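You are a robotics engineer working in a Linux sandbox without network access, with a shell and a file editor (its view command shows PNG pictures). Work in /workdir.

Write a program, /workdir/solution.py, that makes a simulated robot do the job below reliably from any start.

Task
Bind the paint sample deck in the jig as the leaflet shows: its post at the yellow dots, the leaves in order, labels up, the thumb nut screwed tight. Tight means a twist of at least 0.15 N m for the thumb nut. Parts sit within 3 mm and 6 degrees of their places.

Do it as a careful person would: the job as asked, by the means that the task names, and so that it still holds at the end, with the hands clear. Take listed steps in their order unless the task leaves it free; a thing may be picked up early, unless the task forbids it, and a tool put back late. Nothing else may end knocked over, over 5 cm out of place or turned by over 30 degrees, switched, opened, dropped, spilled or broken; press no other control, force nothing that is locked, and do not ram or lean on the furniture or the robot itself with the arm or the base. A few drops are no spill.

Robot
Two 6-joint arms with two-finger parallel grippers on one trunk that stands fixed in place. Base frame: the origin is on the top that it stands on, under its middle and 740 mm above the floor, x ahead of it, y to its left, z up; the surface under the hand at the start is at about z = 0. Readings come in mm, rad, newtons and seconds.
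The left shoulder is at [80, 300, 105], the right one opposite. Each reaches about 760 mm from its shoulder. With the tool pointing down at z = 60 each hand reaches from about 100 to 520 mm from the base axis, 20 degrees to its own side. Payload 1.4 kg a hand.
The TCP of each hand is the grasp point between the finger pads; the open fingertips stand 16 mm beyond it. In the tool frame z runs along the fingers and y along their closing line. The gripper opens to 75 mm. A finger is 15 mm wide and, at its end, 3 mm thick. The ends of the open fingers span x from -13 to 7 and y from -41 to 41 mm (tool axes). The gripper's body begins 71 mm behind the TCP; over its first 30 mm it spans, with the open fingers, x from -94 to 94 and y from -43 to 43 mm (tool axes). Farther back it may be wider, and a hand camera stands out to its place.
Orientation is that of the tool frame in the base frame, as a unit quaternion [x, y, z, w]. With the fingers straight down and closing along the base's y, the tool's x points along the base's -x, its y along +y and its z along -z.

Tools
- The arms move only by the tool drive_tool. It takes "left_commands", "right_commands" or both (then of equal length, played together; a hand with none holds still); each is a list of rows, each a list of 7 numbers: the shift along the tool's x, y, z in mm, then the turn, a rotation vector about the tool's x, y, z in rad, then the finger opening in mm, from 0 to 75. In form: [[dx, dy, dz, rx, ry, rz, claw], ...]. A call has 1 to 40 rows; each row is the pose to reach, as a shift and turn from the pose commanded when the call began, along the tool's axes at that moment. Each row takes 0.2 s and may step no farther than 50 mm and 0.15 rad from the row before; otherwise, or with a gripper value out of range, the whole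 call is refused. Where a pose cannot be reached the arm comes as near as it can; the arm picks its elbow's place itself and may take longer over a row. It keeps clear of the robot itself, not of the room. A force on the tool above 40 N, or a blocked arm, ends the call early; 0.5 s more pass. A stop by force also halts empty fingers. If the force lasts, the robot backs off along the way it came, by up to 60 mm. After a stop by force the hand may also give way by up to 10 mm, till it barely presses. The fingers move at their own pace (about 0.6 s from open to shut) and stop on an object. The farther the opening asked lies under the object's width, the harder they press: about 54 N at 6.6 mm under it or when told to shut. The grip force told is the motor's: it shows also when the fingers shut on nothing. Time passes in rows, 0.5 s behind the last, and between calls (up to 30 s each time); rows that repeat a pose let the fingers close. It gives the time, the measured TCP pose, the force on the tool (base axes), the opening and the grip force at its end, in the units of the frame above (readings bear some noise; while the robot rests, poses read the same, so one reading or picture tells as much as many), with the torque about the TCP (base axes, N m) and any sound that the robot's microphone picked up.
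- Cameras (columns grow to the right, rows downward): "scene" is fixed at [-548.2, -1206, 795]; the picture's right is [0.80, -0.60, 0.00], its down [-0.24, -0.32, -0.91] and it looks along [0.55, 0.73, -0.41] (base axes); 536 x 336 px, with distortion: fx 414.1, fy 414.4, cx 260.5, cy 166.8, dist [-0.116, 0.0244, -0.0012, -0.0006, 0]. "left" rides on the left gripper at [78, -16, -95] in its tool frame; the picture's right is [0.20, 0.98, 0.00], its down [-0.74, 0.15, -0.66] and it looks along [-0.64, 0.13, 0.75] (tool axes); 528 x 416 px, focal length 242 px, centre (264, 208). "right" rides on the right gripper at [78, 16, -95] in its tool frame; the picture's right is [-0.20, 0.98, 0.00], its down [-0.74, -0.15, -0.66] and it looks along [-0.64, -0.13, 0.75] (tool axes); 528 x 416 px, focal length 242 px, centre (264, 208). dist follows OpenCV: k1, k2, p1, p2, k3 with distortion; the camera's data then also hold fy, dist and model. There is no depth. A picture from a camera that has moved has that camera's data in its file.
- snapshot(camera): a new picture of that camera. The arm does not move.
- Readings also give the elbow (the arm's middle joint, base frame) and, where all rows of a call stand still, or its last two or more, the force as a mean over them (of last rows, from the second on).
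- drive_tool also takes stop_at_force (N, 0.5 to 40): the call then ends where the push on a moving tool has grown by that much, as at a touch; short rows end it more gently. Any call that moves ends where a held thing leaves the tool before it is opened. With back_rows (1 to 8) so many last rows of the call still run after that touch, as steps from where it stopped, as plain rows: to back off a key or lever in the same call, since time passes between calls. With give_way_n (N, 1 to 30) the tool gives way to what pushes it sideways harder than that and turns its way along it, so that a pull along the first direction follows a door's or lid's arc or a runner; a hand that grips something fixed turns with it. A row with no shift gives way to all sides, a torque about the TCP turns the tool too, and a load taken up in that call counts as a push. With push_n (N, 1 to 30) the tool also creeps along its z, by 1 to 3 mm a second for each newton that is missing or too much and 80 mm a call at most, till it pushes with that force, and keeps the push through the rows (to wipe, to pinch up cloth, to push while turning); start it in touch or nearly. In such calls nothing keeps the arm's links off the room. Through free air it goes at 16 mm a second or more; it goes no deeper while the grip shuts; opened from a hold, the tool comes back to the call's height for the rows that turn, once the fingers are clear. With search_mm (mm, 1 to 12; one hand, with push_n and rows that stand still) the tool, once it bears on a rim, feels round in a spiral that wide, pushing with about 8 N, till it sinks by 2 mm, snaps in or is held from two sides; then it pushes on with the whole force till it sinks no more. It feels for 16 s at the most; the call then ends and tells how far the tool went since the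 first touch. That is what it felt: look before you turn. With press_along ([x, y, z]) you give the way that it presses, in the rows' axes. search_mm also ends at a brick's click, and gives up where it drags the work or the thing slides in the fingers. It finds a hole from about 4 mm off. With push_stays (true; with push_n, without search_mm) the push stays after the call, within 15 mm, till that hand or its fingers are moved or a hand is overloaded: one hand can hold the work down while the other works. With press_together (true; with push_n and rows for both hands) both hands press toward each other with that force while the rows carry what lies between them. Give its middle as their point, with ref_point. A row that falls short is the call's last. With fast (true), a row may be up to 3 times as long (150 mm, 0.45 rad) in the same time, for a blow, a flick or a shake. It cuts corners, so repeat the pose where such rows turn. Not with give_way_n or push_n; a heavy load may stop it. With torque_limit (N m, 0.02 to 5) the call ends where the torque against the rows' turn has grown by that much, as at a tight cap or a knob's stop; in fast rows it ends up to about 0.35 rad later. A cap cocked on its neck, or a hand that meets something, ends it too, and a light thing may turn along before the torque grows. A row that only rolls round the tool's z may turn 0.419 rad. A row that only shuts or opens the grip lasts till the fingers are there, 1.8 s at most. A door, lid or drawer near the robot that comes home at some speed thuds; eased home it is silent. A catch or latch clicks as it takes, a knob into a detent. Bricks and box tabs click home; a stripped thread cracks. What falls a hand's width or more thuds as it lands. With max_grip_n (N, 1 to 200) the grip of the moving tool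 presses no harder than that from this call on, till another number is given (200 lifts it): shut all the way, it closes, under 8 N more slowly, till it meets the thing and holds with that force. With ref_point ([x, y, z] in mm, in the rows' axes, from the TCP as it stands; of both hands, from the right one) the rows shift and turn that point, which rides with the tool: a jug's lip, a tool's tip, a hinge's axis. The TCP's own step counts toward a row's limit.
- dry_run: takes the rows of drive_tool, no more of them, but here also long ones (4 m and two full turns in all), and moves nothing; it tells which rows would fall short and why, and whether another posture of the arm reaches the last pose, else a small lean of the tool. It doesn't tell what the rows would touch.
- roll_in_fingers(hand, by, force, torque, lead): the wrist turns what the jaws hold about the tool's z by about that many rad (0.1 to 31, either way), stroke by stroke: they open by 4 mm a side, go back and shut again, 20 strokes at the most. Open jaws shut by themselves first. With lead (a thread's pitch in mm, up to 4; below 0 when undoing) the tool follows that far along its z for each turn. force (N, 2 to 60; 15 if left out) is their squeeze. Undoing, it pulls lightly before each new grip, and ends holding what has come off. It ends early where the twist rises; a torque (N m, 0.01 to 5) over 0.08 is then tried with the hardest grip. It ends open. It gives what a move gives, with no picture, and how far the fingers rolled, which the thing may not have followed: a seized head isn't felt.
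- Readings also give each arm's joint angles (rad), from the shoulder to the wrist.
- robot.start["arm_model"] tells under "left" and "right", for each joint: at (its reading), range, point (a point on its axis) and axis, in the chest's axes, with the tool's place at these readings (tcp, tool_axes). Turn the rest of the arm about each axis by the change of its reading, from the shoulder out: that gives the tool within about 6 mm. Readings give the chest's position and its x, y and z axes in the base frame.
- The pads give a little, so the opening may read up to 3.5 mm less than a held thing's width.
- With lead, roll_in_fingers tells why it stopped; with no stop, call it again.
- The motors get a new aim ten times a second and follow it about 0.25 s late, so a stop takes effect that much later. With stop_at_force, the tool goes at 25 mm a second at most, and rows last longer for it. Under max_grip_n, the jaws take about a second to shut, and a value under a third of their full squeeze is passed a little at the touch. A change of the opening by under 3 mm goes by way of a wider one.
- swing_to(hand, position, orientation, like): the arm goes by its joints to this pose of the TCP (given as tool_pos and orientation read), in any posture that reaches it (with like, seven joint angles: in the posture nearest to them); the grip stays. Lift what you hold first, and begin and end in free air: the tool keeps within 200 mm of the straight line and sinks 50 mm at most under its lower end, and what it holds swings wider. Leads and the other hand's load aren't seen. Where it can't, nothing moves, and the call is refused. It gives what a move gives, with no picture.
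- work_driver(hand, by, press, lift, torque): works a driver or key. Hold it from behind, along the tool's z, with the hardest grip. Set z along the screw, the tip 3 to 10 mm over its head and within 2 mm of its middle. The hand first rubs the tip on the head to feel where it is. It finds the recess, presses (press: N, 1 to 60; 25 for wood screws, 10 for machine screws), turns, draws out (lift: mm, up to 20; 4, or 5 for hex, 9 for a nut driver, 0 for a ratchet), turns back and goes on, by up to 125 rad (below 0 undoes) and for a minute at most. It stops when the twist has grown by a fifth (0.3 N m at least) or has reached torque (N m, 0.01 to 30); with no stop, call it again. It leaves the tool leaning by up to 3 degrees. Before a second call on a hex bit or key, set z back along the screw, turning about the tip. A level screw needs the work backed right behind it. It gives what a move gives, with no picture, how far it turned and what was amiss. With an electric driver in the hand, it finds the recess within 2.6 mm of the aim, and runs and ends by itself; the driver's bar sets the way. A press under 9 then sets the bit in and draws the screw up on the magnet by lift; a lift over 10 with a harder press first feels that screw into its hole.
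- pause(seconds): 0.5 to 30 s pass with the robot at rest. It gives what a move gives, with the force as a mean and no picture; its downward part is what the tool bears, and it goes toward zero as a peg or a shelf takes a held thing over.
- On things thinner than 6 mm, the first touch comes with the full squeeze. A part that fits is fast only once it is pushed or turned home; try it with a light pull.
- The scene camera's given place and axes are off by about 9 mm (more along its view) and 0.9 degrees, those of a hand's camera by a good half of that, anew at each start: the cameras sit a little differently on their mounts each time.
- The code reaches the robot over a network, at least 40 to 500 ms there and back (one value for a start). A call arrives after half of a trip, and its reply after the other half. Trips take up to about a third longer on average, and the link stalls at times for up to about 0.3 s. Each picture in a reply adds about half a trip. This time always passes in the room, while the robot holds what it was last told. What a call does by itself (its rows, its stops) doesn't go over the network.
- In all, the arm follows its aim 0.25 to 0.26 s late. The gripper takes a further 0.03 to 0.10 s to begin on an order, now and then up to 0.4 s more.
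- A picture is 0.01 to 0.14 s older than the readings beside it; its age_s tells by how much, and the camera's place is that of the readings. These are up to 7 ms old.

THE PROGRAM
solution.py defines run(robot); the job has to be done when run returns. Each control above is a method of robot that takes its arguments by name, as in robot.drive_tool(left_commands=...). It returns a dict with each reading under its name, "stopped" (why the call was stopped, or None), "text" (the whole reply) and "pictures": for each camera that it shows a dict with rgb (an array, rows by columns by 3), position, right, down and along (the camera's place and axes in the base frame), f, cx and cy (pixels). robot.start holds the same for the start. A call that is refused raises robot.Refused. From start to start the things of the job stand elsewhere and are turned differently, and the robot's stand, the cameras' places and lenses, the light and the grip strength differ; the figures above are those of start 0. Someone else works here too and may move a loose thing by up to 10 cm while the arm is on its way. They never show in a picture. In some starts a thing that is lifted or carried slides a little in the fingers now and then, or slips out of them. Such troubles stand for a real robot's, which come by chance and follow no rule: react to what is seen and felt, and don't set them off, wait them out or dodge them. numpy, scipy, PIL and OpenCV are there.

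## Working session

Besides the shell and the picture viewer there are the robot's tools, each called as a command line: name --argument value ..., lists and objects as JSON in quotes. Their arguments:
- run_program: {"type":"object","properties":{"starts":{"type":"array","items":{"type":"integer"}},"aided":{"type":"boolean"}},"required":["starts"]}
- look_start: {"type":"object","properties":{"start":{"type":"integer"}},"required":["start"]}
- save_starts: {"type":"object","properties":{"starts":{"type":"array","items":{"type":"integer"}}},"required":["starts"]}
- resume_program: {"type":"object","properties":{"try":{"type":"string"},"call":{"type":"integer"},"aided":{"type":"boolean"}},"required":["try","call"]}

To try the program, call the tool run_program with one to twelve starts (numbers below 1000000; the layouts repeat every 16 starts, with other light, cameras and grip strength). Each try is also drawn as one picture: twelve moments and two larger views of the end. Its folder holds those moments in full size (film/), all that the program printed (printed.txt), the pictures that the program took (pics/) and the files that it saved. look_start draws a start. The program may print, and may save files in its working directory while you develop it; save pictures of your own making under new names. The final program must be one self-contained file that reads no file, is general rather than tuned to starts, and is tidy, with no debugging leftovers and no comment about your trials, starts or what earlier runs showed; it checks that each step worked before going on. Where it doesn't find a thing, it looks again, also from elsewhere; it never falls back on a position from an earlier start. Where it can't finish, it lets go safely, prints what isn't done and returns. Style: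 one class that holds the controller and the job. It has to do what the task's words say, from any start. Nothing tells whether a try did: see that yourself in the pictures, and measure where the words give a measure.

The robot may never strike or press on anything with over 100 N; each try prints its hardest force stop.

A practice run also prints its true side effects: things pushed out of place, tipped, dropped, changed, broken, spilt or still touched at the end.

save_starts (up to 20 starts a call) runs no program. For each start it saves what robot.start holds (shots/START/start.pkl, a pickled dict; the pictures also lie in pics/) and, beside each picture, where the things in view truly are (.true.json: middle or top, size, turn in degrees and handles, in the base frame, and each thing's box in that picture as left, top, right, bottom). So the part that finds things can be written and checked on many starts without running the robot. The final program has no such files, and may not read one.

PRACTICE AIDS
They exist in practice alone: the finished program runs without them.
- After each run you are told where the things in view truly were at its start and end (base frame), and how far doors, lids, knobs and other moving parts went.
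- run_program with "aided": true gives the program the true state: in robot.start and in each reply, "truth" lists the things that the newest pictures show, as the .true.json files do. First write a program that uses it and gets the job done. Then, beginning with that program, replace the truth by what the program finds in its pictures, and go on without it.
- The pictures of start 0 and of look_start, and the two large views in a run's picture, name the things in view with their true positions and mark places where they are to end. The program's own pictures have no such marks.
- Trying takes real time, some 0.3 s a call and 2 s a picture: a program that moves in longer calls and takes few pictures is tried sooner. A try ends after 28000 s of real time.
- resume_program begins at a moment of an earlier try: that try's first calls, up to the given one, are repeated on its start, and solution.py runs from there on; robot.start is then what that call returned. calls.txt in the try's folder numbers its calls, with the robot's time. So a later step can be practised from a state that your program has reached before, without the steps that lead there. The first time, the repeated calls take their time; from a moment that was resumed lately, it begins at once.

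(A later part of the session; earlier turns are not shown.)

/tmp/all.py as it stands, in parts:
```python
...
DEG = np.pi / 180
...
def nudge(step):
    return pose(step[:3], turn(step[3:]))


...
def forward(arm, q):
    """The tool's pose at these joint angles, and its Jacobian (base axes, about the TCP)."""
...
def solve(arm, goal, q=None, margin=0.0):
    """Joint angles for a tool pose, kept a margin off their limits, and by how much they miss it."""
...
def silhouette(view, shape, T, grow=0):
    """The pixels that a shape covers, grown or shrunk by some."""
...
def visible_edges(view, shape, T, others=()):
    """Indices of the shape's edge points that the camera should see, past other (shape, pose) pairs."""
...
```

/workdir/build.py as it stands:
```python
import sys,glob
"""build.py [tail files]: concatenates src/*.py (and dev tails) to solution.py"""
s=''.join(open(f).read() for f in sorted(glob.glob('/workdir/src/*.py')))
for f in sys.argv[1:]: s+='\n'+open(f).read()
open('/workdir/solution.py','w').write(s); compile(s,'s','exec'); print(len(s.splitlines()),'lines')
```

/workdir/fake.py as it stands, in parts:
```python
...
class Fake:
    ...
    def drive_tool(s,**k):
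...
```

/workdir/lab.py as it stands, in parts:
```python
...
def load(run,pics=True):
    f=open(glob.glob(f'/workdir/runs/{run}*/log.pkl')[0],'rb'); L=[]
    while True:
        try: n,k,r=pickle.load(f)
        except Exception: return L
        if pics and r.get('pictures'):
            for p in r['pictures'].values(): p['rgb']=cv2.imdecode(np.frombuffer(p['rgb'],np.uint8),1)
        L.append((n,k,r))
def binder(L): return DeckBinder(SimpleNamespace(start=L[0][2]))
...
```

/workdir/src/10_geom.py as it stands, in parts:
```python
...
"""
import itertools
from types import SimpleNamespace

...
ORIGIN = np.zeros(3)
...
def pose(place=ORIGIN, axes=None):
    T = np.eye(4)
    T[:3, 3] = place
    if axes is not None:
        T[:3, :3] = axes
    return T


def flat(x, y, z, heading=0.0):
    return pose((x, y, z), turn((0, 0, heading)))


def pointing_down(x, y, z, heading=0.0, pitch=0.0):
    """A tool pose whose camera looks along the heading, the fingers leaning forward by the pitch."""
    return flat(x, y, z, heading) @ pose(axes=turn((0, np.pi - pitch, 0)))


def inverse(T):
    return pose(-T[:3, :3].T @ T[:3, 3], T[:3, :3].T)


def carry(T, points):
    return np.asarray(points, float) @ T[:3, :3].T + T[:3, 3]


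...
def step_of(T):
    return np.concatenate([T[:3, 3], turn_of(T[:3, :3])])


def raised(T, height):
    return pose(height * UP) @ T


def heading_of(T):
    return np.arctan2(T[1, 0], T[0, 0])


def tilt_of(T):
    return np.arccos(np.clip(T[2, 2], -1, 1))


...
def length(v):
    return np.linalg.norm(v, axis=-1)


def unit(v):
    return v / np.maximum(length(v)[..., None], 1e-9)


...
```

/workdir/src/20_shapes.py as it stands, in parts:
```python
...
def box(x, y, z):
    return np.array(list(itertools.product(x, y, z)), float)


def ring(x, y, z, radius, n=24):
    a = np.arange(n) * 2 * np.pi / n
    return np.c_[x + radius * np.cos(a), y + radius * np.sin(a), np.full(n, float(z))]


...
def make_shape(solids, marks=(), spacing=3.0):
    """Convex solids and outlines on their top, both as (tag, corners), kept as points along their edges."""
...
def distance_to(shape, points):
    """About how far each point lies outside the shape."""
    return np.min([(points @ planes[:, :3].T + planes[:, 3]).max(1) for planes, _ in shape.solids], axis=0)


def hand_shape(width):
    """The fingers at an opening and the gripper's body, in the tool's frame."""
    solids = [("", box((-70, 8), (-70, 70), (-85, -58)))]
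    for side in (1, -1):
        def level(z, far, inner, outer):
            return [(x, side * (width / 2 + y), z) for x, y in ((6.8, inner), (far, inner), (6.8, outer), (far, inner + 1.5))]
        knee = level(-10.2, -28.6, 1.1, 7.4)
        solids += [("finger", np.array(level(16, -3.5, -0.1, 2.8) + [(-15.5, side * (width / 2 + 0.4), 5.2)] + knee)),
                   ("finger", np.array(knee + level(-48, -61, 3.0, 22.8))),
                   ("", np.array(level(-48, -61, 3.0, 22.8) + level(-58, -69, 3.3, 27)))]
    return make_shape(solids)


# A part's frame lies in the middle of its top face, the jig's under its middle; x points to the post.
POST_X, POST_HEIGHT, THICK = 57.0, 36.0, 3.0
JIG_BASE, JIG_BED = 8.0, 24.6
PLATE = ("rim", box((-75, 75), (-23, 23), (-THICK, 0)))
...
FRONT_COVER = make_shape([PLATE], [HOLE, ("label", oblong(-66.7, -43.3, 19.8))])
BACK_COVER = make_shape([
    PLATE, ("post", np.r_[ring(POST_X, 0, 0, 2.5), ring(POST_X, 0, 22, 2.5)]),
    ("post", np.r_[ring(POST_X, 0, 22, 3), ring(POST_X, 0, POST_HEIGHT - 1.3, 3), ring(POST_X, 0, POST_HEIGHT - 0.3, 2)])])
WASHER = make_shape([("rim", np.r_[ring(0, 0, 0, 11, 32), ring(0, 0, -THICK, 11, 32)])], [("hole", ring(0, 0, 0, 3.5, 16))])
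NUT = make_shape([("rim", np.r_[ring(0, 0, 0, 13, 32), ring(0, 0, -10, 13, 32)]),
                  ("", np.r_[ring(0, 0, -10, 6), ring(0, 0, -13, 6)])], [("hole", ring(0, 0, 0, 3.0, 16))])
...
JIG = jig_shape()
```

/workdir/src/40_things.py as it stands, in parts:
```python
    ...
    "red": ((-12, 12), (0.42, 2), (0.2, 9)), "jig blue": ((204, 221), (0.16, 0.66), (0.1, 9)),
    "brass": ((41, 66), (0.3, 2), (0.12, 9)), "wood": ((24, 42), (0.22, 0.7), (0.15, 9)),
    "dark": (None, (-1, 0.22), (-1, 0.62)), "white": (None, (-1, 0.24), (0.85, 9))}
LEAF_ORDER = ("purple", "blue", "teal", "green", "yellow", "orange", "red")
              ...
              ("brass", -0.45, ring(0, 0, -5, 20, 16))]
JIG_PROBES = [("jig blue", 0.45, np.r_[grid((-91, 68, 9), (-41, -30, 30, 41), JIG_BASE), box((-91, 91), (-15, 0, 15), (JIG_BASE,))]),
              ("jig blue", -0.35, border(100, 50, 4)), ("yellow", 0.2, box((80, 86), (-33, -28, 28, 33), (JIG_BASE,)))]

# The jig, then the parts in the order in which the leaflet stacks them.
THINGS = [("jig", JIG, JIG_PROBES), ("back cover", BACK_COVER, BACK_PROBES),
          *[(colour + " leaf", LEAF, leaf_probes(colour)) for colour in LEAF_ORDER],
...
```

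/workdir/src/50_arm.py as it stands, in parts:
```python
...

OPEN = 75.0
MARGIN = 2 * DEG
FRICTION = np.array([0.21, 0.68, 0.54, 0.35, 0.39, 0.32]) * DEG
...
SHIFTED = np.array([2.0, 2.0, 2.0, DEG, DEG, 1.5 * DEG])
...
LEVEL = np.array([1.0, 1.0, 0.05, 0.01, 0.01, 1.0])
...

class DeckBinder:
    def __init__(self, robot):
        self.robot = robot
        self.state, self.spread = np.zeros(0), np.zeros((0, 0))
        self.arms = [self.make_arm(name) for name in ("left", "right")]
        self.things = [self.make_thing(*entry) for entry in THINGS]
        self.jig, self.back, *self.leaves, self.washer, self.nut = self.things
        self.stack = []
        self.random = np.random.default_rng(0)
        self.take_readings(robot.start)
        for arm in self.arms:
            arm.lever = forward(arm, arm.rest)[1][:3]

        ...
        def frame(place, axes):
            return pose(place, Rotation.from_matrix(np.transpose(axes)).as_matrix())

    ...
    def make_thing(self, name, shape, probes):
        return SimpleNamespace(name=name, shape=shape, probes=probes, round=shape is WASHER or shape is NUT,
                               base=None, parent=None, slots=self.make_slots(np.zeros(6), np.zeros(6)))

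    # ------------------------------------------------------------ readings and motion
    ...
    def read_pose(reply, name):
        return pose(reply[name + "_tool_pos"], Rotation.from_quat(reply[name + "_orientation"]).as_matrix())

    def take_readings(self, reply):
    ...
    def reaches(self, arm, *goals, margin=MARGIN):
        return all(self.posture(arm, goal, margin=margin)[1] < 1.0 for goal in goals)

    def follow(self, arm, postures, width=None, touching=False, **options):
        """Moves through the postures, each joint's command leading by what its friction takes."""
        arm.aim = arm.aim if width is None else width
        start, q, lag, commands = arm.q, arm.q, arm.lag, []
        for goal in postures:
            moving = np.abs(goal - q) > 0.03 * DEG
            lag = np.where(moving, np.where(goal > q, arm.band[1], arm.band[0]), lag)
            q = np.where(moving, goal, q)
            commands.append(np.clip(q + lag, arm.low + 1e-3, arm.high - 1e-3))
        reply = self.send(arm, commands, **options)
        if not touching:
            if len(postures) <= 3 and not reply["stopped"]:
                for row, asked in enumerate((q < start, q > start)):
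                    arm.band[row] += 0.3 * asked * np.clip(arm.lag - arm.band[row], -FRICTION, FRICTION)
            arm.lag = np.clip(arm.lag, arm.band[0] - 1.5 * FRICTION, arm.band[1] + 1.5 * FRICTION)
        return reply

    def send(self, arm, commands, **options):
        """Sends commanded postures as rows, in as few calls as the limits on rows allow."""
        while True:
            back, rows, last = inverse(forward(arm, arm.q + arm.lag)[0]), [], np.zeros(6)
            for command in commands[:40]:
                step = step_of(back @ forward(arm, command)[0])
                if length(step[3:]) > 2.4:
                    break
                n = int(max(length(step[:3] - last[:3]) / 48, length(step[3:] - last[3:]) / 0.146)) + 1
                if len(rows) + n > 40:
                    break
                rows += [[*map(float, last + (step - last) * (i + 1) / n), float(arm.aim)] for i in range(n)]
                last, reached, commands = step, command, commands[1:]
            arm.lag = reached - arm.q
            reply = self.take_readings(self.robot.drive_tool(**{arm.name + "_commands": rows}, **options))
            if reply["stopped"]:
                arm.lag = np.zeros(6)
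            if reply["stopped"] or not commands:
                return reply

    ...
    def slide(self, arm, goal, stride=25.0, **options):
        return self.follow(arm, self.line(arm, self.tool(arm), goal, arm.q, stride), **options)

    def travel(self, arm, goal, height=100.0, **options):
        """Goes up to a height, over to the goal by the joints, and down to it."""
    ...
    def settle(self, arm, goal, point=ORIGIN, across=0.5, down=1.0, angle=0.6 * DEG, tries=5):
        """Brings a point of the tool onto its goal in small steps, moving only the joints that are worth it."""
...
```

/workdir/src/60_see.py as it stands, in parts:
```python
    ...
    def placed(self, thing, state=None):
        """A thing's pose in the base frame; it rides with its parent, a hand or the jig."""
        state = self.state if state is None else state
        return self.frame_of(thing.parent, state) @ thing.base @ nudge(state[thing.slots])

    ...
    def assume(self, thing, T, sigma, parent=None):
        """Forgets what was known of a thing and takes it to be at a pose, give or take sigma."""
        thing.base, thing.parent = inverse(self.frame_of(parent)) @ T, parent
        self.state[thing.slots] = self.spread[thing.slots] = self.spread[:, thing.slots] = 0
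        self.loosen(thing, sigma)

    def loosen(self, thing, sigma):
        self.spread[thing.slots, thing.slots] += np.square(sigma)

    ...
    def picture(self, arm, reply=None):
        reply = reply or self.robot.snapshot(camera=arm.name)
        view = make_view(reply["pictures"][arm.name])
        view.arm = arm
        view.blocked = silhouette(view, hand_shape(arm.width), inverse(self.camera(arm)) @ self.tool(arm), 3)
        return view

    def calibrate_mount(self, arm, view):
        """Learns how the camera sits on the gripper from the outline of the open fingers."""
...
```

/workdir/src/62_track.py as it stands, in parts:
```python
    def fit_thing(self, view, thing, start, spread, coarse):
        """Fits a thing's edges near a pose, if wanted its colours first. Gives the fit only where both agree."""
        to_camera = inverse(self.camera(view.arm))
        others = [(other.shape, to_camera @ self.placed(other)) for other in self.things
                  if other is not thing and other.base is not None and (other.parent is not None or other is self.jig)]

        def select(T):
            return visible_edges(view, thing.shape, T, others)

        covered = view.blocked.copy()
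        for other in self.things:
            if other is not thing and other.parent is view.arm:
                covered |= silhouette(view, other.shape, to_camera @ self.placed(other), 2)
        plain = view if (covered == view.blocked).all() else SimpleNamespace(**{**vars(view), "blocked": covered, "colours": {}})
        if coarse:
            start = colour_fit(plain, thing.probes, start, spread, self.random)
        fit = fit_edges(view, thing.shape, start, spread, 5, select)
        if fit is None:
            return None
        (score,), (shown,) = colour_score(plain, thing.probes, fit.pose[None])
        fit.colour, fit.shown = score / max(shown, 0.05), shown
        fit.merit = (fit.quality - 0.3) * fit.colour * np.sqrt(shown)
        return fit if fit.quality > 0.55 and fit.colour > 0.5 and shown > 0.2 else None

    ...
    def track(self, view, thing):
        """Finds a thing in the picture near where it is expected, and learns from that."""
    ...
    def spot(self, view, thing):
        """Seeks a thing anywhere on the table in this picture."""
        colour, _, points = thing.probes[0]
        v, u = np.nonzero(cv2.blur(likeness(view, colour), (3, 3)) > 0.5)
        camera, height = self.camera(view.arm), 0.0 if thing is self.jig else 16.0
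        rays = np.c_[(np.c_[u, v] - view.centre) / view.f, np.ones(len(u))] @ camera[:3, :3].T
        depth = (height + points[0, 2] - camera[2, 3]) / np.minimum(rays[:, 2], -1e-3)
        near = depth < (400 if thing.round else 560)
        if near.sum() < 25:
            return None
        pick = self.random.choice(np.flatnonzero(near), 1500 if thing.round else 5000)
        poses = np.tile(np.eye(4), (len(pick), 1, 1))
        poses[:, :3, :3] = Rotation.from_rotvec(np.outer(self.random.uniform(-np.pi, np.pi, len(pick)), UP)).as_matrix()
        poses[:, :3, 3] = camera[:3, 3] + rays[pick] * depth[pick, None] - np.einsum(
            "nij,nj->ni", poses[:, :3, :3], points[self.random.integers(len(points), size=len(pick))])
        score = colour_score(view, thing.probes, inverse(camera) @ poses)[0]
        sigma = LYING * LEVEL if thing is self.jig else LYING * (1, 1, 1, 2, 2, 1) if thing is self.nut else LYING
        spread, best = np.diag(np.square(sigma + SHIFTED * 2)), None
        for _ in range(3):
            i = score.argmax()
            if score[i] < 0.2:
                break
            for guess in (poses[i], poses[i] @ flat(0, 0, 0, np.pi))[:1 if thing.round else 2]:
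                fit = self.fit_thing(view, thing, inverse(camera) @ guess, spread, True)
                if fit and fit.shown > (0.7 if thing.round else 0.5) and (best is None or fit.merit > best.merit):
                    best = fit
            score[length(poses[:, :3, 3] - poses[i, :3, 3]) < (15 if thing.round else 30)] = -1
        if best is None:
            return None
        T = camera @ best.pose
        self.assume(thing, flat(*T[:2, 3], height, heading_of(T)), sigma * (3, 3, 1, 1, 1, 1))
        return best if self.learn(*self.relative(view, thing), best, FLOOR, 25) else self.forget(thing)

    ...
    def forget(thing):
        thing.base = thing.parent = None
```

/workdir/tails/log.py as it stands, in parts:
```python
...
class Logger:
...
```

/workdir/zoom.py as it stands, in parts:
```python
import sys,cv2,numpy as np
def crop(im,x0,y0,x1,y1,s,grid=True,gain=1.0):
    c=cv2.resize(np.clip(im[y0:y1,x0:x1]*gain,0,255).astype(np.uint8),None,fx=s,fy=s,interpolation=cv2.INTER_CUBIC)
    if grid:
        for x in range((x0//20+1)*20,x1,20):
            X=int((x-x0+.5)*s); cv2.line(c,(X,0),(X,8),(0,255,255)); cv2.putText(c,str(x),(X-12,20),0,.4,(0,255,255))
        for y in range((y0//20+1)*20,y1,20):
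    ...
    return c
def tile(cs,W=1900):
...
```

```bash
cd /workdir && cat fr3.py | head -40; cat > t6.py <<'E'
from lab import *
for f in sorted(glob.glob('runs/008*')):
    L=load(f[5:],False); b=binder(L); C={a.name:DeckBinder.read_pose(L[0][2],a.name) for a in b.arms}; D={a.name:[] for a in b.arms}; dead=set()
    for n,k,r in L[1:]:
        if n!='drive_tool': continue
        for a in b.arms:
            rows=k.get(a.name+'_commands')
            if not rows: continue
            if r['stopped']: dead.add(a.name)
            q0=a.q.copy(); C0=C[a.name]; C[a.name]=C0@nudge(np.array(rows[-1][:6])); b.take_readings(r)
            qc=solve(a,C[a.name],a.q,-.1)[0]; qp=solve(a,C0@nudge(np.array(rows[-3][:6])),a.q,-.1)[0] if len(rows)>3 else q0
            if a.name not in dead: D[a.name].append((qc-a.q,a.q-q0,qc-qp,forward(a,a.q)[1][2],len(rows)))
    for a in b.arms:
        lag,mv,last,Jz,n=map(np.array,zip(*D[a.name])); out=[]
        for j in range(6):
            s=np.where(n>3,np.sign(last[:,j])*(abs(last[:,j])>1.2*DEG),np.sign(mv[:,j])*(abs(mv[:,j])>.1*DEG)); m=s!=0
            A=np.c_[s,np.ones(len(s)),Jz[:,j]/300*(1<=j<=3)][m]; x=np.linalg.solve(A.T@A+np.diag([.01,.01,.1]),A.T@lag[m,j]/DEG); out.append('%d: %.2f %.2f %.2f (%.2f)'%(m.sum(),*x,np.std(A@x-lag[m,j]/DEG)))
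        print(f[14:],a.name[0],' | '.join(out))
E
python3 t6.py
```

```text
from lab import *
def series(run,ai,skip):
    L=load(run,False); b=binder(L); arm=b.arms[ai]
    C=b.read_pose(L[0][2],arm.name); q=arm.q; c=q; D=[]
    for n,k,r in L[1:]:
        rows=k.get(arm.name+'_commands')
        if not rows: continue
        C=C@nudge(np.array(rows[-1][:6])); q1=solve(arm,b.read_pose(r,arm.name),q,-.1)[0]; c1=solve(arm,C,q1,-.1)[0]
        D.append((q1,c1,q1-q,c1-c)); q,c=q1,c1
    return np.array(D[skip:-1])/DEG
if __name__=='__main__':
    im=np.full((1050,1920,3),255,np.uint8)
    for ri,run in enumerate(('008_start96','008_start99','008_start110')):
        D=series(run,0,11); Q,Cc,dq,dc=D.transpose(1,0,2)
        for j in range(6):
            x=160+320*j+(Cc-Q)[:,j]*110; y=350*ri+175-(Q[:,j]-Q[:,j].mean())*150/np.abs(Q[:,j]-Q[:,j].mean()).max()
            for g in(-1,-.5,0,.5,1): cv2.line(im,(int(160+320*j+g*110),350*ri),(int(160+320*j+g*110),350*ri+340),(220,220,220))
            cv2.putText(im,'j%d +-%.1f'%(j+1,np.abs(Q[:,j]-Q[:,j].mean()).max()),(320*j+5,350*ri+15),0,.5,(0,0,0))
            for i in range(len(x)):
                if i: cv2.line(im,(int(x[i-1]),int(y[i-1])),(int(x[i]),int(y[i])),(200,200,200))
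            for i in range(len(x)): cv2.circle(im,(int(x[i]),int(y[i])),3 if abs(dq[i,j])<1 else 5,(0,0,255) if dq[i,j]>.06 else (255,0,0) if dq[i,j]<-.06 else (0,160,0),-1)
        if ri==1: print(np.stack([dc,dq,Cc-Q],2)[:30,:4].reshape(-1,12))
    cv2.imwrite('v/a.png',im)
103 l 25: 0.20 -0.05 0.00 (0.14) | 29: 0.66 0.18 0.20 (0.21) | 35: 0.50 0.50 0.89 (0.38) | 37: 0.24 0.11 -0.82 (0.26) | 28: 0.19 -0.16 0.00 (0.17) | 32: 0.31 0.01 0.00 (0.21)
103 r 25: 0.28 -0.01 0.00 (0.15) | 32: 0.75 0.12 0.18 (0.22) | 42: 0.50 -0.72 -0.84 (0.34) | 36: 0.30 -0.04 0.98 (0.27) | 24: 0.30 -0.05 0.00 (0.09) | 33: 0.38 -0.01 0.00 (0.16)
105 l 24: 0.26 -0.06 0.00 (0.16) | 29: 0.67 0.15 0.21 (0.16) | 36: 0.43 -0.18 -0.05 (0.33) | 35: 0.26 0.11 -0.33 (0.22) | 20: 0.19 -0.02 0.00 (0.21) | 30: 0.32 -0.08 0.00 (0.16)
105 r 28: 0.27 -0.01 0.00 (0.13) | 39: 0.65 1.12 0.80 (0.64) | 48: 0.39 1.46 2.16 (0.66) | 45: 0.23 0.05 -2.77 (0.78) | 25: 0.26 -0.02 0.00 (0.14) | 36: 0.37 -0.04 0.00 (0.19)
107 l 25: 0.22 0.03 0.00 (0.19) | 34: 0.66 0.15 0.19 (0.39) | 37: 0.56 -0.41 -0.50 (0.44) | 35: 0.21 -0.15 -0.03 (0.31) | 26: 0.25 0.08 0.00 (0.08) | 33: 0.33 0.06 0.00 (0.18)
107 r 24: 0.11 -0.01 0.00 (0.16) | 41: 0.62 -0.01 -0.03 (0.39) | 53: 0.42 0.34 0.70 (0.61) | 47: 0.32 0.13 -0.02 (0.44) | 29: 0.18 0.07 0.00 (0.15) | 40: 0.24 0.03 0.00 (0.21)
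110 l 28: 0.22 -0.03 0.00 (0.16) | 31: 0.58 0.39 0.44 (0.38) | 39: 0.35 0.22 0.22 (0.36) | 36: 0.24 -0.18 0.09 (0.25) | 26: 0.22 -0.04 0.00 (0.17) | 35: 0.30 0.03 0.00 (0.20)
110 r 24: 0.21 -0.06 0.00 (0.16) | 35: 0.72 0.28 0.35 (0.28) | 48: 0.46 -0.04 -0.04 (0.43) | 45: 0.25 -0.14 0.20 (0.33) | 25: 0.21 0.07 0.00 (0.11) | 37: 0.28 -0.09 0.00 (0.23)
111 l 26: 0.32 0.03 0.00 (0.14) | 35: 0.66 0.40 0.34 (0.36) | 39: 0.53 -0.06 0.11 (0.42) | 35: 0.27 -0.04 -0.21 (0.30) | 31: 0.17 0.02 0.00 (0.20) | 38: 0.41 0.06 0.00 (0.20)
111 r 27: 0.24 0.06 0.00 (0.19) | 38: 0.57 0.04 0.03 (0.43) | 50: 0.34 0.78 0.92 (0.42) | 43: 0.31 -0.18 -0.30 (0.32) | 26: 0.30 0.11 0.00 (0.09) | 36: 0.23 0.05 0.00 (0.24)
96 l 25: 0.28 0.02 0.00 (0.21) | 25: 0.58 -0.11 0.25 (0.20) | 33: 0.43 0.10 -0.33 (0.35) | 38: 0.29 -0.13 -0.45 (0.26) | 23: 0.24 0.06 0.00 (0.15) | 30: 0.40 -0.10 0.00 (0.19)
96 r 25: 0.32 0.02 0.00 (0.21) | 41: 0.62 0.06 0.01 (0.45) | 50: 0.29 0.89 1.19 (0.48) | 48: 0.12 0.02 -0.96 (0.57) | 25: 0.25 0.14 0.00 (0.06) | 38: 0.29 -0.01 0.00 (0.17)
98 l 25: 0.20 -0.03 0.00 (0.17) | 33: 0.67 0.13 0.17 (0.18) | 42: 0.41 0.15 0.30 (0.34) | 37: 0.19 0.01 0.10 (0.27) | 25: 0.32 0.02 0.00 (0.10) | 35: 0.28 -0.01 0.00 (0.19)
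98 r 28: 0.18 0.00 0.00 (0.14) | 34: 0.69 0.30 0.48 (0.41) | 47: 0.46 -0.55 -0.92 (0.49) | 42: 0.25 -0.09 0.12 (0.33) | 26: 0.21 -0.03 0.00 (0.22) | 38: 0.32 0.03 0.00 (0.20)
99 l 25: 0.18 -0.02 0.00 (0.19) | 31: 0.59 0.49 0.45 (0.35) | 35: 0.38 0.16 0.52 (0.47) | 33: 0.24 0.13 -0.31 (0.23) | 20: 0.31 -0.02 0.00 (0.12) | 32: 0.31 0.03 0.00 (0.14)
99 r 28: 0.21 -0.11 0.00 (0.19) | 44: 0.59 -0.11 -0.04 (0.41) | 55: 0.37 0.55 0.89 (0.55) | 52: 0.21 0.13 -0.28 (0.41) | 26: 0.30 -0.08 0.00 (0.11) | 44: 0.17 -0.09 0.00 (0.28)
```

```bash
cd /workdir && python3 - <<'E'
s=open('src/20_shapes.py').read()
a=s.index('BACK_COVER = make_shape(['); b=s.index('WASHER = ')
s=s[:a]+'''SHAFT = [np.r_[ring(0, 0, -POST_HEIGHT, 2.5), ring(0, 0, -14, 2.5)], np.r_[ring(0, 0, -14, 3), ring(0, 0, -1.3, 3), ring(0, 0, -0.3, 2)]]
POST = make_shape([("post", corners) for corners in SHAFT], spacing=1.2)
BACK_COVER = make_shape([PLATE] + [("post", corners + (POST_X, 0, POST_HEIGHT)) for corners in SHAFT])
'''+s[b:]
s=s.replace("# A part's frame lies in the middle of its top face, the jig's under its middle; x points to the post.","# A part's frame lies in the middle of its top face, the post's in its tip, the jig's under its middle; x points to the post.")
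open('src/20_shapes.py','w').write(s)
s=open('src/40_things.py').read()
s=s.replace('''"white": (None, (-1, 0.24), (0.85, 9))}''','''"white": (None, (-1, 0.24), (0.85, 9)), "any": (None, (-1, 2), (-1, 99))}''')
s=s.replace('''"brass": ((41, 66), (0.3, 2), (0.12, 9)), "wood": ((24, 42), (0.22, 0.7), (0.15, 9)),
''','''"brass": ((41, 66), (0.3, 2), (0.12, 9)),
''')
s=s.replace('''JIG_PROBES =''','''POST_PROBES = [("any", 1.0, box((0,), (0,), (0, -3, -6, -9)))]
JIG_PROBES =''')
s=s.replace('''# The jig, then the parts in the order in which the leaflet stacks them.
THINGS = [("jig", JIG, JIG_PROBES), ("back cover"''','''# The jig, the post as it stands in the jig, then the parts in the order in which the leaflet stacks them.
THINGS = [("jig", JIG, JIG_PROBES), ("post", POST, POST_PROBES), ("back cover"''')
open('src/40_things.py','w').write(s)
s=open('src/50_arm.py').read()
s=s.replace('''        self.jig, self.back, *self.leaves, self.washer, self.nut = self.things
''','''        self.jig, self.post, *self.parts = self.things
        self.back, self.washer, self.nut = self.parts[0], self.parts[-2], self.parts[-1]
''')
s=s.replace('''            lag = np.where(moving, np.where(goal > q, arm.band[1], arm.band[0]), lag)
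''','''            lag = np.where(moving, np.where(goal > q, arm.band[1], arm.band[0]), (lag + arm.band.mean(0)) / 2)
''')
s=s.replace('''            if reply["stopped"]:
                arm.lag = np.zeros(6)
''','''            if reply["stopped"]:
                arm.lag = np.zeros(6)
            require(arm.held is None or arm.width > arm.held.width - 5, "it slipped out of the fingers")
''')
s=s.replace('''round=shape is WASHER or shape is NUT,
''','''round=shape is WASHER or shape is NUT,
                               width={"back cover": 6.0, "washer": 22.0, "thumb nut": 26.0}.get(name, 46.0),
''')
s=s.replace('''class DeckBinder:''','''def require(condition, trouble):
    if not condition:
        raise RuntimeError(trouble)


class DeckBinder:''')
open('src/50_arm.py','w').write(s)
s=open('src/62_track.py').read()
a=s.index('        others = [(other.shape'); b=s.index('        plain = view')
s=s[:a]+'''        others = [(other.shape, to_camera @ self.placed(other)) for other in self.things if other.parent is not None
                  and other is not thing and other is not self.post and (other, thing) != (self.back, self.post)]
        covered = view.blocked.copy()
        for other in self.parts:
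            if other is not thing and (other.parent is view.arm or other.parent is thing):
                covered |= silhouette(view, other.shape, to_camera @ self.placed(other), 2)
        if thing is not self.jig and self.jig.base is not None:
            others.append((JIG, to_camera @ self.placed(self.jig)))

        def select(T):
            return visible_edges(view, thing.shape, T, others)

'''+s[b:]
s=s.replace("(other, thing) != (self.back, self.post)","not (other is self.back and thing is self.post)")
s=s.replace("near = depth < (400 if thing.round else 560)","near = depth * length(rays) < (350 if thing.round else 480)")
s=s.replace("if fit and fit.shown > (0.7 if thing.round else 0.5) and (best is None or fit.merit > best.merit):","""if fit and fit.shown > (0.7 if thing.round else 0.55) and fit.quality > 0.62 and fit.colour > 0.62 and (
                        best is None or fit.merit > best.merit):""")
open('src/62_track.py','w').write(s)
E
cat > src/70_find.py <<'E'

    def look(self, arm, *things):
        """Learns from one picture; tells whether it showed the first of the things."""
        view = self.picture(arm)
        return [self.track(view, thing) for thing in things if thing.base is not None][0]

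    def lookout(self, arm, x, y, z, heading):
        """The most upright tool pose that the arm reaches at this place, if any."""
        poses = (pointing_down(x, y, z, heading, pitch * DEG) for pitch in range(0, 61, 5))
        return next((T for T in poses if self.reaches(arm, T, margin=4 * DEG)), None)

    def make_room(self, arm):
        """Sends the other arm back to its own side."""
        other = self.arms[arm is self.arms[0]]
        x, y = self.tool(other)[:2, 3]
        if y / other.point[0, 1] < 0.8 or x > 330:
            self.travel(other, pointing_down(250, other.point[0, 1], 130), 110)

    def survey(self, arm, goal):
        """Looks from a pose for all that isn't yet in the jig."""
        if goal[1, 3] / arm.point[0, 1] < 0.6:
            self.make_room(arm)
        self.travel(arm, goal, 120, width=OPEN)
        view = self.picture(arm)
        for thing in (self.jig, *self.parts):
            if thing.parent is None:
                (self.spot if thing.base is None else self.track)(view, thing)

    def find(self, thing):
        """Looks round the table until the thing's place is known."""
        for index, x, y, z, heading in LOOKOUTS:
            if thing.base is None:
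                goal = self.lookout(self.arms[index], x, y, z, heading * DEG)
                if goal is not None:
                    self.survey(self.arms[index], goal)
        require(thing.base is not None, f"the {thing.name} isn't to be seen")
E
cat > src/72_plan.py <<'E'

    # ------------------------------------------------------------ planning

    def seat(self, thing):
        """The pose at which a part belongs."""
        jig, height = self.placed(self.jig), JIG_BED + THICK * (len(self.stack) + 1)
        if thing is self.back:
            return jig @ flat(0, 0, height)
        x, y, _ = (inverse(jig) @ self.placed(self.post))[:3, 3]
        if thing.round:
            return jig @ flat(x, y, height + 10 * (thing is self.nut))
        return jig @ flat(x, y, height, y / 115) @ flat(-POST_X, 0, 0)

    def grips(self, thing):
        """Ways to hold a part, as tool poses in its frame, each with its cost."""
        spot = (POST_X, 0, 20) if thing is self.back else (0, 0, -8) if thing is self.nut else (0, 0, -4.5) if thing.round else (18, 0, -5)
        T = self.placed(thing)
        inward = self.placed(self.jig)[:3, 3] - carry(T, spot)
        for heading in np.arange(0, 360, 20 if thing.width < 46 else 180) * DEG:
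            for pitch in range(0, 36, 5):
                grip = pointing_down(*spot, heading, pitch * DEG) @ pose(-TIP)
                axes = (T @ grip)[:3, :3]
                yield grip, abs(pitch - 9) / 10 + 8 * abs(axes[2, 1]) + axes[:2, 0] @ unit(inward[:2])

    def clear(self, tool, thing):
        """Whether the open hand keeps off the table and off all other things."""
        points = carry(tool, hand_points(thing.width + GAP))
        return points[:, 2].min() > -6 and all(
            distance_to(other.shape, carry(inverse(self.placed(other)), points)).min() > 1
            for other in self.things if other.base is not None and other is not thing and other is not self.post)

    def can_hold(self, arm, thing, tool, rise, margin):
        return self.reaches(arm, tool, raised(tool, rise), margin=margin)

    def plan(self, thing):
        """An arm and a grip with which to take a part, and the part's pose in the jig for them."""
        T, seat = self.placed(thing), self.seat(thing)
        options = [(cost + length(T[:2, 3] - arm.point[0, :2]) / 100, arm, grip) for arm in self.arms
                   for grip, cost in self.grips(thing) if length((T @ grip)[:2, 3] - arm.point[0, :2]) < 620]
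        options.sort(key=lambda option: option[0])
        for margin in (5 * DEG, 2 * DEG):
            for _, arm, grip in options:
                if self.can_hold(arm, thing, self.facing(arm, thing, seat, grip), 45, margin) and self.can_hold(
                        arm, thing, T @ grip, 10, margin) and self.clear(T @ grip, thing):
                    return arm, grip
        require(False, "no grip")

    def facing(self, arm, thing, T, grip):
        """The tool's pose that holds a part at a pose; round parts are turned as suits the arm."""
        if not thing.round:
            return T @ grip
        dx, dy = T[:2, 3] - arm.point[0, :2]
        return T @ flat(0, 0, 0, np.arctan2(dy, dx) + np.pi - heading_of(T @ grip)) @ grip
E
cat > src/74_hand.py <<'E'

    # ------------------------------------------------------------ handling

    def fingers(self, arm, width, force=SQUEEZE):
        arm.aim = width
        self.take_readings(self.robot.drive_tool(**{arm.name + "_commands": [[0.0] * 6 + [float(width)]] * 3}, max_grip_n=force))

    def in_hand(self, arm):
        """The tool's pose in the frame of the part that it holds."""
        return inverse(self.placed(arm.held)) @ self.tool(arm)

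    def pick(self, arm, thing, grip):
        def goal(height=0.0):
            return raised(self.placed(thing) @ grip, height)

        rise = 24.0 if thing is self.back else 14.0
        self.travel(arm, goal(rise + 35), width=thing.width + GAP)
        self.loosen(thing, SHIFTED)
        if not self.look(arm, thing):
            self.forget(thing)
        require(thing.base is not None, "it isn't where it was")
        self.slide(arm, goal(rise), 8)
        if not self.look(arm, thing):
            self.forget(thing)
        require(thing.base is not None, "it isn't where it was")
        self.settle(arm, goal(rise), TIP, 1.5, 3, 2 * DEG, 3)
        self.slide(arm, goal(), 4)
        self.settle(arm, goal(), TIP, 2.0, 1.2, 3 * DEG, 2)
        print("  at grip", step_of(inverse(goal()) @ self.tool(arm)) / (1, 1, 1, DEG, DEG, DEG))  # DEV
        self.fingers(arm, 0)
        print("  width", arm.width)  # DEV
        require(abs(arm.width - thing.width + 1.5) < 3.5, "the fingers missed it")
        arm.held = thing
        self.assume(thing, self.placed(thing), SHIFTED * (1, 1, 1, 3, 3, 2), arm)
        self.slide(arm, raised(self.tool(arm), 30), 8)
        require(self.look(arm, thing), "it isn't to be seen in the fingers")
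        print("  in hand", step_of(inverse(grip) @ self.in_hand(arm)) / (1, 1, 1, DEG, DEG, DEG))  # DEV

    def let_go(self, arm, parent=None):
        thing, arm.held = arm.held, None
        self.fingers(arm, thing.width + GAP - 4)
        self.assume(thing, self.placed(thing), SHIFTED * (1, 1, 1.5, 2, 2, 1), parent)
        self.slide(arm, raised(self.tool(arm), 45), 8)

    def sink(self, arm, point, depth):
        """Lowers a point of the tool by the shoulder alone: the other joints' friction then holds them still."""
        J = forward(arm, arm.q)[1]
        rate = J[:3, 1] + np.cross(J[3:, 1], self.tool(arm)[:3, :3] @ point)
        steps = np.linspace(0, 1, int(abs(depth) / 2) + 3)[1:]
        self.follow(arm, [arm.q - share * depth / rate[2] * np.eye(6)[1] for share in steps], touching=True)

    def put_in(self, arm):
        """Lowers the held part into the jig."""
        thing = arm.held
        hole = ORIGIN if thing.round else np.array([POST_X, 0, 0])
        bottom = hole - (0, 0, 13 if thing is self.nut else THICK)
        entry = 4.0 if thing is self.back else POST_HEIGHT - THICK * (len(self.stack) - 1)

        def goal(height, aside=0.0):
            tool = self.facing(arm, thing, raised(self.seat(thing), height), self.in_hand(arm))
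            return tool @ pose((0, aside, 0))

        def watch():
            self.loosen(thing, 0.1 * SHIFTED)
            view = self.picture(arm)
            fits = [self.track(view, other) if other.base is not None else None for other in (thing, self.jig, self.post)]
            off = carry(inverse(self.seat(thing)) @ self.placed(thing), bottom) - bottom
            e = step_of(inverse(self.seat(thing)) @ self.placed(thing))  # DEV
            print("  watch", [f and (len(f.index), round(float(f.quality), 2)) for f in fits], off, e[3:] / DEG, self.robot.n)  # DEV
            return fits, off

        self.make_room(arm)
        top = max(entry, 36.0) if thing is self.back else entry
        self.loosen(self.jig, SHIFTED * LEVEL)
        aside = 0.0 if thing.round or thing is self.back else 60.0 * np.sign(arm.mount[1, 3])
        self.travel(arm, goal(top + (14 if aside else 30), aside))
        require(watch()[0][1], "the jig isn't where it was")
        self.slide(arm, goal(top + 9), 10)
        watch()
        if thing is self.back:
            self.settle(arm, goal(top + 6), carry(inverse(self.in_hand(arm)), (-58, 0, 0)), 1.0, 3, 1.5 * DEG, 4)
            self.slide(arm, goal(entry + 5), 4)
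            watch()
        for attempt in range(5):
            for _ in range(3):
                point = carry(inverse(self.in_hand(arm)), bottom)
                self.settle(arm, goal(entry + 3.5), point, 0.45, 1.8, 1.5 * DEG, 8)
                off = watch()[1]
                if length(off[:2]) < 0.6:
                    break
            depth = min(entry, 8.0)
            self.sink(arm, point, off[2] - entry + depth)
            self.loosen(thing, 0.5 * SHIFTED)
            self.loosen(self.jig, 0.2 * SHIFTED * LEVEL)
            off = watch()[1]
            if off[2] < entry - depth / 2 or thing is self.nut:
                break
            print("  MISS")  # DEV
            self.sink(arm, point, -depth - 4)
            watch()
        else:
            require(False, "it won't go on")
        if thing is self.nut:
            return
        if thing is not self.back:
            self.slide(arm, goal(2.5), 3, touching=True)
            print("  low", carry(inverse(self.seat(thing)) @ self.placed(thing), bottom) - bottom)  # DEV
        self.let_go(arm, self.jig)
        self.loosen(self.jig, 0.5 * SHIFTED * LEVEL)
        self.loosen(self.post, (0.7, 0.7, 0, 0, 0, 0))
        fits, off = watch()
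        if thing is self.back:
            tip = carry(inverse(self.placed(self.jig)) @ self.placed(thing), (POST_X, 0, POST_HEIGHT))
            self.assume(self.post, self.placed(self.jig) @ flat(*tip[:2], JIG_BED + THICK + POST_HEIGHT), (0.7, 0.7, 0.3, 0.002, 0.002, 0.002), self.jig)
        require(fits[0] and length(off) < 2.5, "it doesn't sit right")
        self.stack.append(thing)
E
python3 - <<'E'
s=open('/workdir/src/50_arm.py').read()
s=s.replace('''OPEN = 75.0
''','''OPEN, GAP, SQUEEZE = 75.0, 19.0, 25.0
TIP = np.array([1.6, 0.0, 16.0])
''')
s=s.replace('''def require(''','''# Places from which to look over the table: the arm, the tool's x, y, z and its heading in degrees.
LOOKOUTS = [(0, 270, 250, 165, -15), (1, 330, -190, 170, 10), (1, 190, -220, 150, 10), (1, 460, -200, 150, 10),
            (1, 230, -290, 150, -85), (1, 180, -190, 150, 100), (1, 250, -60, 160, 30), (0, 260, 90, 160, -20),
            (0, 250, 400, 160, 20), (0, 170, 150, 150, -80), (0, 200, 300, 150, 85)]


def require(''')
open('/workdir/src/50_arm.py','w').write(s)
s=open('/workdir/src/20_shapes.py').read()
s=s.replace('''# A part's frame lies''','''def hand_points(width):
    """Points on the fingers and under the gripper's body, in the tool's frame."""
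    return np.r_[hand_shape(width).point, box(np.linspace(-94, 94, 20), np.linspace(-43, 43, 9), (-71,))]


# A part's frame lies''')
open('/workdir/src/20_shapes.py','w').write(s)
s=open('/workdir/src/10_geom.py').read()
s=s.replace("import itertools\n","import functools\nimport itertools\n")
open('/workdir/src/10_geom.py','w').write(s)
s=open('/workdir/src/20_shapes.py').read()
s=s.replace("def hand_shape(width):","@functools.lru_cache(16)\ndef hand_shape(width):")
open('/workdir/src/20_shapes.py','w').write(s)
E
cat > tails/j1.py <<'E'
def run(robot):
    R=Logger(robot); b=DeckBinder(R)
    try:
        for arm in b.arms: print('mount',b.calibrate_mount(arm,b.picture(arm,R.start)))
        for thing in b.parts[:4]:
            for attempt in range(3):
                try:
                    print(thing.name,'call',R.n,'t',round(R.t))
                    b.find(b.jig); b.find(thing); arm,grip=b.plan(thing)
                    print('  plan',arm.name,round(heading_of(b.placed(thing)@grip)/DEG%360-180),round(180-tilt_of(grip)/DEG))
                    b.pick(arm,thing,grip); b.put_in(arm); break
                except RuntimeError as e:
                    print('  FAIL',e)
                    if any(a.held for a in b.arms) or thing.parent: return
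    except Exception: _tb.print_exc(file=__import__('sys').stdout)
E
python3 build.py tails/log.py tails/j1.py && timeout 300 python3 fake.py 1
```

```text
1028 lines
mount True
mount True
back cover call 0 t 0
  FAIL the jig isn't to be seen
back cover call 19 t 23
  FAIL the jig isn't to be seen
back cover call 38 t 47
  FAIL the jig isn't to be seen
purple leaf call 57 t 71
  FAIL the jig isn't to be seen
purple leaf call 79 t 101
  FAIL the jig isn't to be seen
purple leaf call 101 t 132
  FAIL the jig isn't to be seen
blue leaf call 123 t 163
  FAIL the jig isn't to be seen
blue leaf call 145 t 194
  FAIL the jig isn't to be seen
blue leaf call 167 t 225
  FAIL the jig isn't to be seen
teal leaf call 189 t 255
  FAIL the jig isn't to be seen
teal leaf call 211 t 286
  FAIL the jig isn't to be seen
teal leaf call 233 t 317
  FAIL the jig isn't to be seen
minz 132.5513218807327
```

run_program --starts '[1,5,2]' --aided true

```text
start 1: the program ran to its end; ended at 31 s after 23 calls; force stops 0; side effects: swatch back is still touched; picture: runs/010_start1/film.png
truly, at the start (base frame, mm): binding jig middle [330.0, 50.0, 31.0], turned -90.0 degrees; back cover middle [453.0, -213.0, 38.0], turned 180.0 degrees; purple sample leaf middle [309.0, 300.0, 20.0], turned -96.0 degrees; blue sample leaf middle [385.0, -213.0, 20.0], turned 180.0 degrees; teal sample leaf middle [323.0, 435.0, 20.0], turned -96.0 degrees; green sample leaf middle [294.0, 165.0, 20.0], turned -96.0 degrees; yellow sample leaf middle [521.0, -213.0, 20.0], turned 180.0 degrees; orange sample leaf middle [316.0, 368.0, 20.0], turned -96.0 degrees; red sample leaf middle [301.0, 233.0, 20.0], turned -96.0 degrees; front cover middle [317.0, -213.0, 20.0],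 turned 180.0 degrees; thumb nut middle [151.0, -316.0, 7.0], turned -171.0 degrees; leaf board middle [309.0, 300.0, 9.0], turned -96.0 degrees; cover board middle [385.0, -213.0, 12.0], turned 180.0 degrees; blue printed t-shirt middle [415.0, -437.0, 37.0], its own corners (two of the hem, then the upper outer ends) [[335.0, -445.0, 6.0], [408.0, -429.0, 5.0], [461.0, -537.0, 5.0], [359.0, -367.0, 5.0]], the middle of its top edge [507.0, -461.0, 6.0], 20% lying open; shirt tub middle [420.0, -450.0, 45.0], turned -90.0 degrees; sample deck leaflet middle [549.0, 157.0, 133.0], turned -93.0 degrees
truly, at the end (base frame, mm): binding jig middle [330.0, 50.0, 31.0], turned -90.0 degrees; back cover middle [347.0, 64.0, 98.0], turned -90.0 degrees; purple sample leaf middle [309.0, 300.0, 20.0], turned -96.0 degrees; blue sample leaf middle [385.0, -213.0, 20.0], turned 180.0 degrees; teal sample leaf middle [323.0, 435.0, 20.0], turned -96.0 degrees; green sample leaf middle [294.0, 165.0, 20.0], turned -96.0 degrees; yellow sample leaf middle [521.0, -213.0, 20.0], turned 180.0 degrees; orange sample leaf middle [316.0, 368.0, 20.0], turned -96.0 degrees; red sample leaf middle [301.0, 233.0, 20.0], turned -96.0 degrees; front cover middle [317.0, -213.0, 20.0], turned 180.0 degrees; sample deck leaflet middle [549.0, 157.0, 133.0], turned -93.0 degrees; leaf board middle [309.0, 300.0, 9.0], turned -96.0 degrees; cover board middle [385.0, -213.0, 12.0], turned 180.0 degrees
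mount True
mount True
back cover call 0 t 0
  plan right 10 15
  at grip [-1.62 -0.28 -0.51 -0.05  0.01 -0.19]
  width 4.8
  in hand [-1.95 -0.33 -0.22 -0.62 -0.94 -1.89]
  watch [(197, 0.95), None, None] [18.8  17.98 65.73] [ 3.57 -3.18 -0.08] 23
  FAIL the jig isn't where it was

start 5: the program ran to its end; ended at 218 s after 147 calls; force stops 0; side effects: swatch back is still touched; picture: runs/010_start5/film.png
truly, at the start (base frame, mm): binding jig middle [280.0, 50.0, 31.0], turned -90.0 degrees; back cover middle [403.0, -213.0, 38.0], turned 180.0 degrees; purple sample leaf middle [253.0, 301.0, 20.0], turned -89.0 degrees; blue sample leaf middle [335.0, -213.0, 20.0], turned 180.0 degrees; teal sample leaf middle [251.0, 437.0, 20.0], turned -89.0 degrees; green sample leaf middle [254.0, 165.0, 20.0], turned -89.0 degrees; yellow sample leaf middle [471.0, -213.0, 20.0], turned 180.0 degrees; orange sample leaf middle [252.0, 369.0, 20.0], turned -89.0 degrees; red sample leaf middle [254.0, 233.0, 20.0], turned -89.0 degrees; front cover middle [267.0, -213.0, 20.0], turned 180.0 degrees; cover board middle [335.0, -213.0, 12.0], turned 180.0 degrees; blue printed t-shirt middle [365.0, -437.0, 37.0], its own corners (two of the hem, then the upper outer ends) [[285.0, -445.0, 6.0], [358.0, -429.0, 5.0], [411.0, -537.0, 5.0], [309.0, -367.0, 5.0]], the middle of its top edge [457.0, -461.0, 6.0], 20% lying open; shirt tub middle [370.0, -450.0, 45.0], turned -90.0 degrees; leaf board middle [253.0, 301.0, 9.0], turned -89.0 degrees; sample deck leaflet middle [524.0, 123.0, 133.0], turned -86.0 degrees; yellow gift box lid middle [420.0, 420.0, -188.0], turned to -0.0 degrees (shut 90.0, open 0.0)
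truly, at the end (base frame, mm): binding jig middle [280.0, 50.0, 31.0], turned -90.0 degrees; back cover middle [279.0, 50.0, 53.0], turned -89.0 degrees; purple sample leaf middle [253.0, 301.0, 20.0], turned -89.0 degrees; blue sample leaf middle [335.0, -213.0, 20.0], turned -180.0 degrees; teal sample leaf middle [251.0, 437.0, 20.0], turned -89.0 degrees; green sample leaf middle [254.0, 165.0, 20.0], turned -89.0 degrees; yellow sample leaf middle [471.0, -213.0, 20.0], turned -180.0 degrees; orange sample leaf middle [252.0, 369.0, 20.0], turned -89.0 degrees; red sample leaf middle [254.0, 233.0, 20.0], turned -89.0 degrees; front cover middle [267.0, -213.0, 20.0], turned -180.0 degrees; leaf board middle [253.0, 301.0, 9.0], turned -89.0 degrees; sample deck leaflet middle [524.0, 123.0, 133.0], turned -86.0 degrees; cover board middle [335.0, -213.0, 12.0], turned -180.0 degrees; yellow gift box middle [233.0, 420.0, -188.0], turned -90.0 degrees; yellow gift box back wall middle [329.0, 420.0, -188.0], turned to -0.0 degrees (shut 90.0, open 0.0); yellow gift box front wall middle [138.0, 420.0, -188.0], turned to -0.0 degrees (shut 90.0, open 0.0)
truly, parts that move: yellow gift box lid turns from 90 (shut) to 0 (open) degrees: -0 at the start, -0 to -0 on the way, -0 at the end; yellow gift box back wall turns from 90 (shut) to 0 (open) degrees: -0 at the start, -0 to -0 on the way, -0 at the end; yellow gift box front wall turns from 90 (shut) to 0 (open) degrees: -0 at the start, -0 to -0 on the way, -0 at the end
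mount True
mount True
back cover call 0 t 0
  plan right 31 15
  at grip [ 4.99  1.39  3.   -0.42  0.82  0.18]
  width 5.1
  in hand [ 4.73  0.2   2.79  0.    0.45 -0.55]
  watch [(203, 0.84), (531, 0.6), None] [ 1.27 -6.08 56.28] [ 0.19  0.61 -0.25] 23
  watch [(203, 0.87), (506, 0.59), None] [-0.72 -1.99 40.98] [-0.12  0.62  0.08] 25
  watch [(183, 0.89), (463, 0.63), None] [-2.41 -0.82  6.44] [-0.13  0.67 -0.09] 28
  watch [(183, 0.88), (470, 0.62), None] [-1.17  0.04  4.58] [0.21 0.27 0.37] 37
  watch [(183, 0.85), (468, 0.62), None] [-1.02 -0.35  5.49] [ 0.6 -0.1  0.4] 46
  watch [(183, 0.9), (466, 0.65), None] [-0.61 -0.09  4.5 ] [ 0.93 -0.4   0.29] 55
  watch [(177, 0.92), (461, 0.66), None] [-0.36 -0.2   2.51] [ 0.74 -0.41  0.47] 57
  MISS
  watch [(185, 0.88), (458, 0.63), None] [-0.1   0.12  5.19] [ 1.1  -0.68  0.4 ] 59
  watch [(180, 0.91), (461, 0.64), None] [-0.33 -0.65  3.38] [ 1.18 -0.78 -0.41] 68
  watch [(185, 0.89), (462, 0.66), None] [-0.42 -0.5   4.33] [ 1.8  -1.13 -0.13] 77
  watch [(182, 0.94), (463, 0.68), None] [-0.37 -0.39  4.94] [ 2.41 -1.61  0.23] 86
  watch [(178, 0.88), (461, 0.64), None] [-0.52 -0.31  4.12] [ 2.25 -1.18  0.33] 88
  MISS
  watch [(184, 0.92), (462, 0.63), None] [0.16 0.32 8.66] [ 2.88 -1.72  0.43] 90
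  watch [(185, 0.92), (456, 0.65), None] [-0.35 -0.34  5.67] [ 2.89 -1.63 -0.25] 99
  watch [(181, 0.92), (457, 0.65), None] [-0.32 -0.32  4.08] [ 2.84 -0.87 -0.01] 101
  MISS
  watch [(185, 0.96), (455, 0.63), None] [-0.31 -0.09  5.04] [ 3.12 -1.07  0.06] 103
  watch [(183, 0.93), (456, 0.63), None] [-0.48 -0.24  4.69] [ 3.31 -1.08 -0.02] 112
  watch [(179, 0.93), (456, 0.62), None] [-0.56  0.02  3.73] [ 3.51 -0.78  0.08] 114
  MISS
  watch [(182, 0.83), (453, 0.62), None] [-0.28 -0.1   7.64] [ 3.95 -1.25  0.37] 116
  watch [(183, 0.91), (476, 0.62), None] [-1.7   0.98  8.36] [ 1.9  -0.75  1.01] 125
  watch [(183, 0.9), (459, 0.64), None] [-0.7   0.27  7.66] [ 1.73 -0.79  0.61] 134
  watch [(182, 0.91), (453, 0.66), None] [-0.95  0.1   7.53] [ 1.79 -0.72  0.61] 143
  watch [(182, 0.91), (461, 0.63), None] [-2.15 -0.44  5.58] [2.12 0.1  0.4 ] 145
  MISS
  watch [(182, 0.8), (496, 0.61), None] [-1.16  0.65 11.08] [ 3.   -0.7   0.73] 147
  FAIL it won't go on

start 2: the program ran to its end; ended at 37 s after 22 calls; force stops 0; side effects: swatch back is still touched; picture: runs/010_start2/film.png
truly, at the start (base frame, mm): binding jig middle [330.0, 50.0, 31.0], turned -90.0 degrees; back cover middle [152.0, -250.0, 20.0], turned -8.0 degrees; purple sample leaf middle [331.0, 312.0, 20.0], turned -94.0 degrees; blue sample leaf middle [385.0, -213.0, 20.0], turned -180.0 degrees; teal sample leaf middle [341.0, 448.0, 20.0], turned -94.0 degrees; green sample leaf middle [321.0, 176.0, 20.0], turned -94.0 degrees; yellow sample leaf middle [521.0, -213.0, 20.0], turned -180.0 degrees; orange sample leaf middle [336.0, 380.0, 20.0], turned -94.0 degrees; red sample leaf middle [326.0, 244.0, 20.0], turned -94.0 degrees; front cover middle [317.0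, -213.0, 20.0], turned -180.0 degrees; thumb nut middle [223.0, -243.0, 15.0], turned -62.0 degrees; leaf board middle [331.0, 312.0, 9.0], turned -94.0 degrees; cover board middle [385.0, -213.0, 12.0], turned -180.0 degrees; blue printed t-shirt middle [415.0, -437.0, 37.0], its own corners (two of the hem, then the upper outer ends) [[335.0, -445.0, 6.0], [408.0, -429.0, 5.0], [461.0, -537.0, 5.0], [359.0, -367.0, 5.0]], the middle of its top edge [507.0, -461.0, 6.0], 20% lying open; shirt tub middle [420.0, -450.0, 45.0], turned -90.0 degrees; sample deck leaflet middle [566.0, 160.0, 133.0], turned -94.0 degrees
truly, at the end (base frame, mm): binding jig middle [330.0, 50.0, 31.0], turned -90.0 degrees; back cover middle [338.0, 59.0, 106.0], turned -89.0 degrees; purple sample leaf middle [331.0, 312.0, 20.0], turned -94.0 degrees; blue sample leaf middle [385.0, -213.0, 20.0], turned -180.0 degrees; teal sample leaf middle [341.0, 448.0, 20.0], turned -94.0 degrees; green sample leaf middle [321.0, 176.0, 20.0], turned -94.0 degrees; yellow sample leaf middle [521.0, -213.0, 20.0], turned -180.0 degrees; orange sample leaf middle [336.0, 380.0, 20.0], turned -94.0 degrees; red sample leaf middle [326.0, 244.0, 20.0], turned -94.0 degrees; front cover middle [317.0, -213.0, 20.0], turned -180.0 degrees; thumb nut middle [223.0, -243.0, 15.0], turned -62.0 degrees; leaf board middle [331.0, 312.0, 9.0], turned -94.0 degrees; sample deck leaflet middle [566.0, 160.0, 133.0], turned -94.0 degrees; cover board middle [385.0, -213.0, 12.0], turned -180.0 degrees
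mount True
mount True
back cover call 0 t 0
  plan right 83 15
  at grip [-1.43  0.07 -9.64 -0.45  0.56 -0.02]
  width 4.4
  in hand [-0.28 -0.2  -9.87 -0.65  0.48  0.31]
  watch [(111, 0.95), None, None] [ 8.96 10.73 71.49] [ 2.72 -2.93  0.26] 22
  FAIL the jig isn't where it was
```

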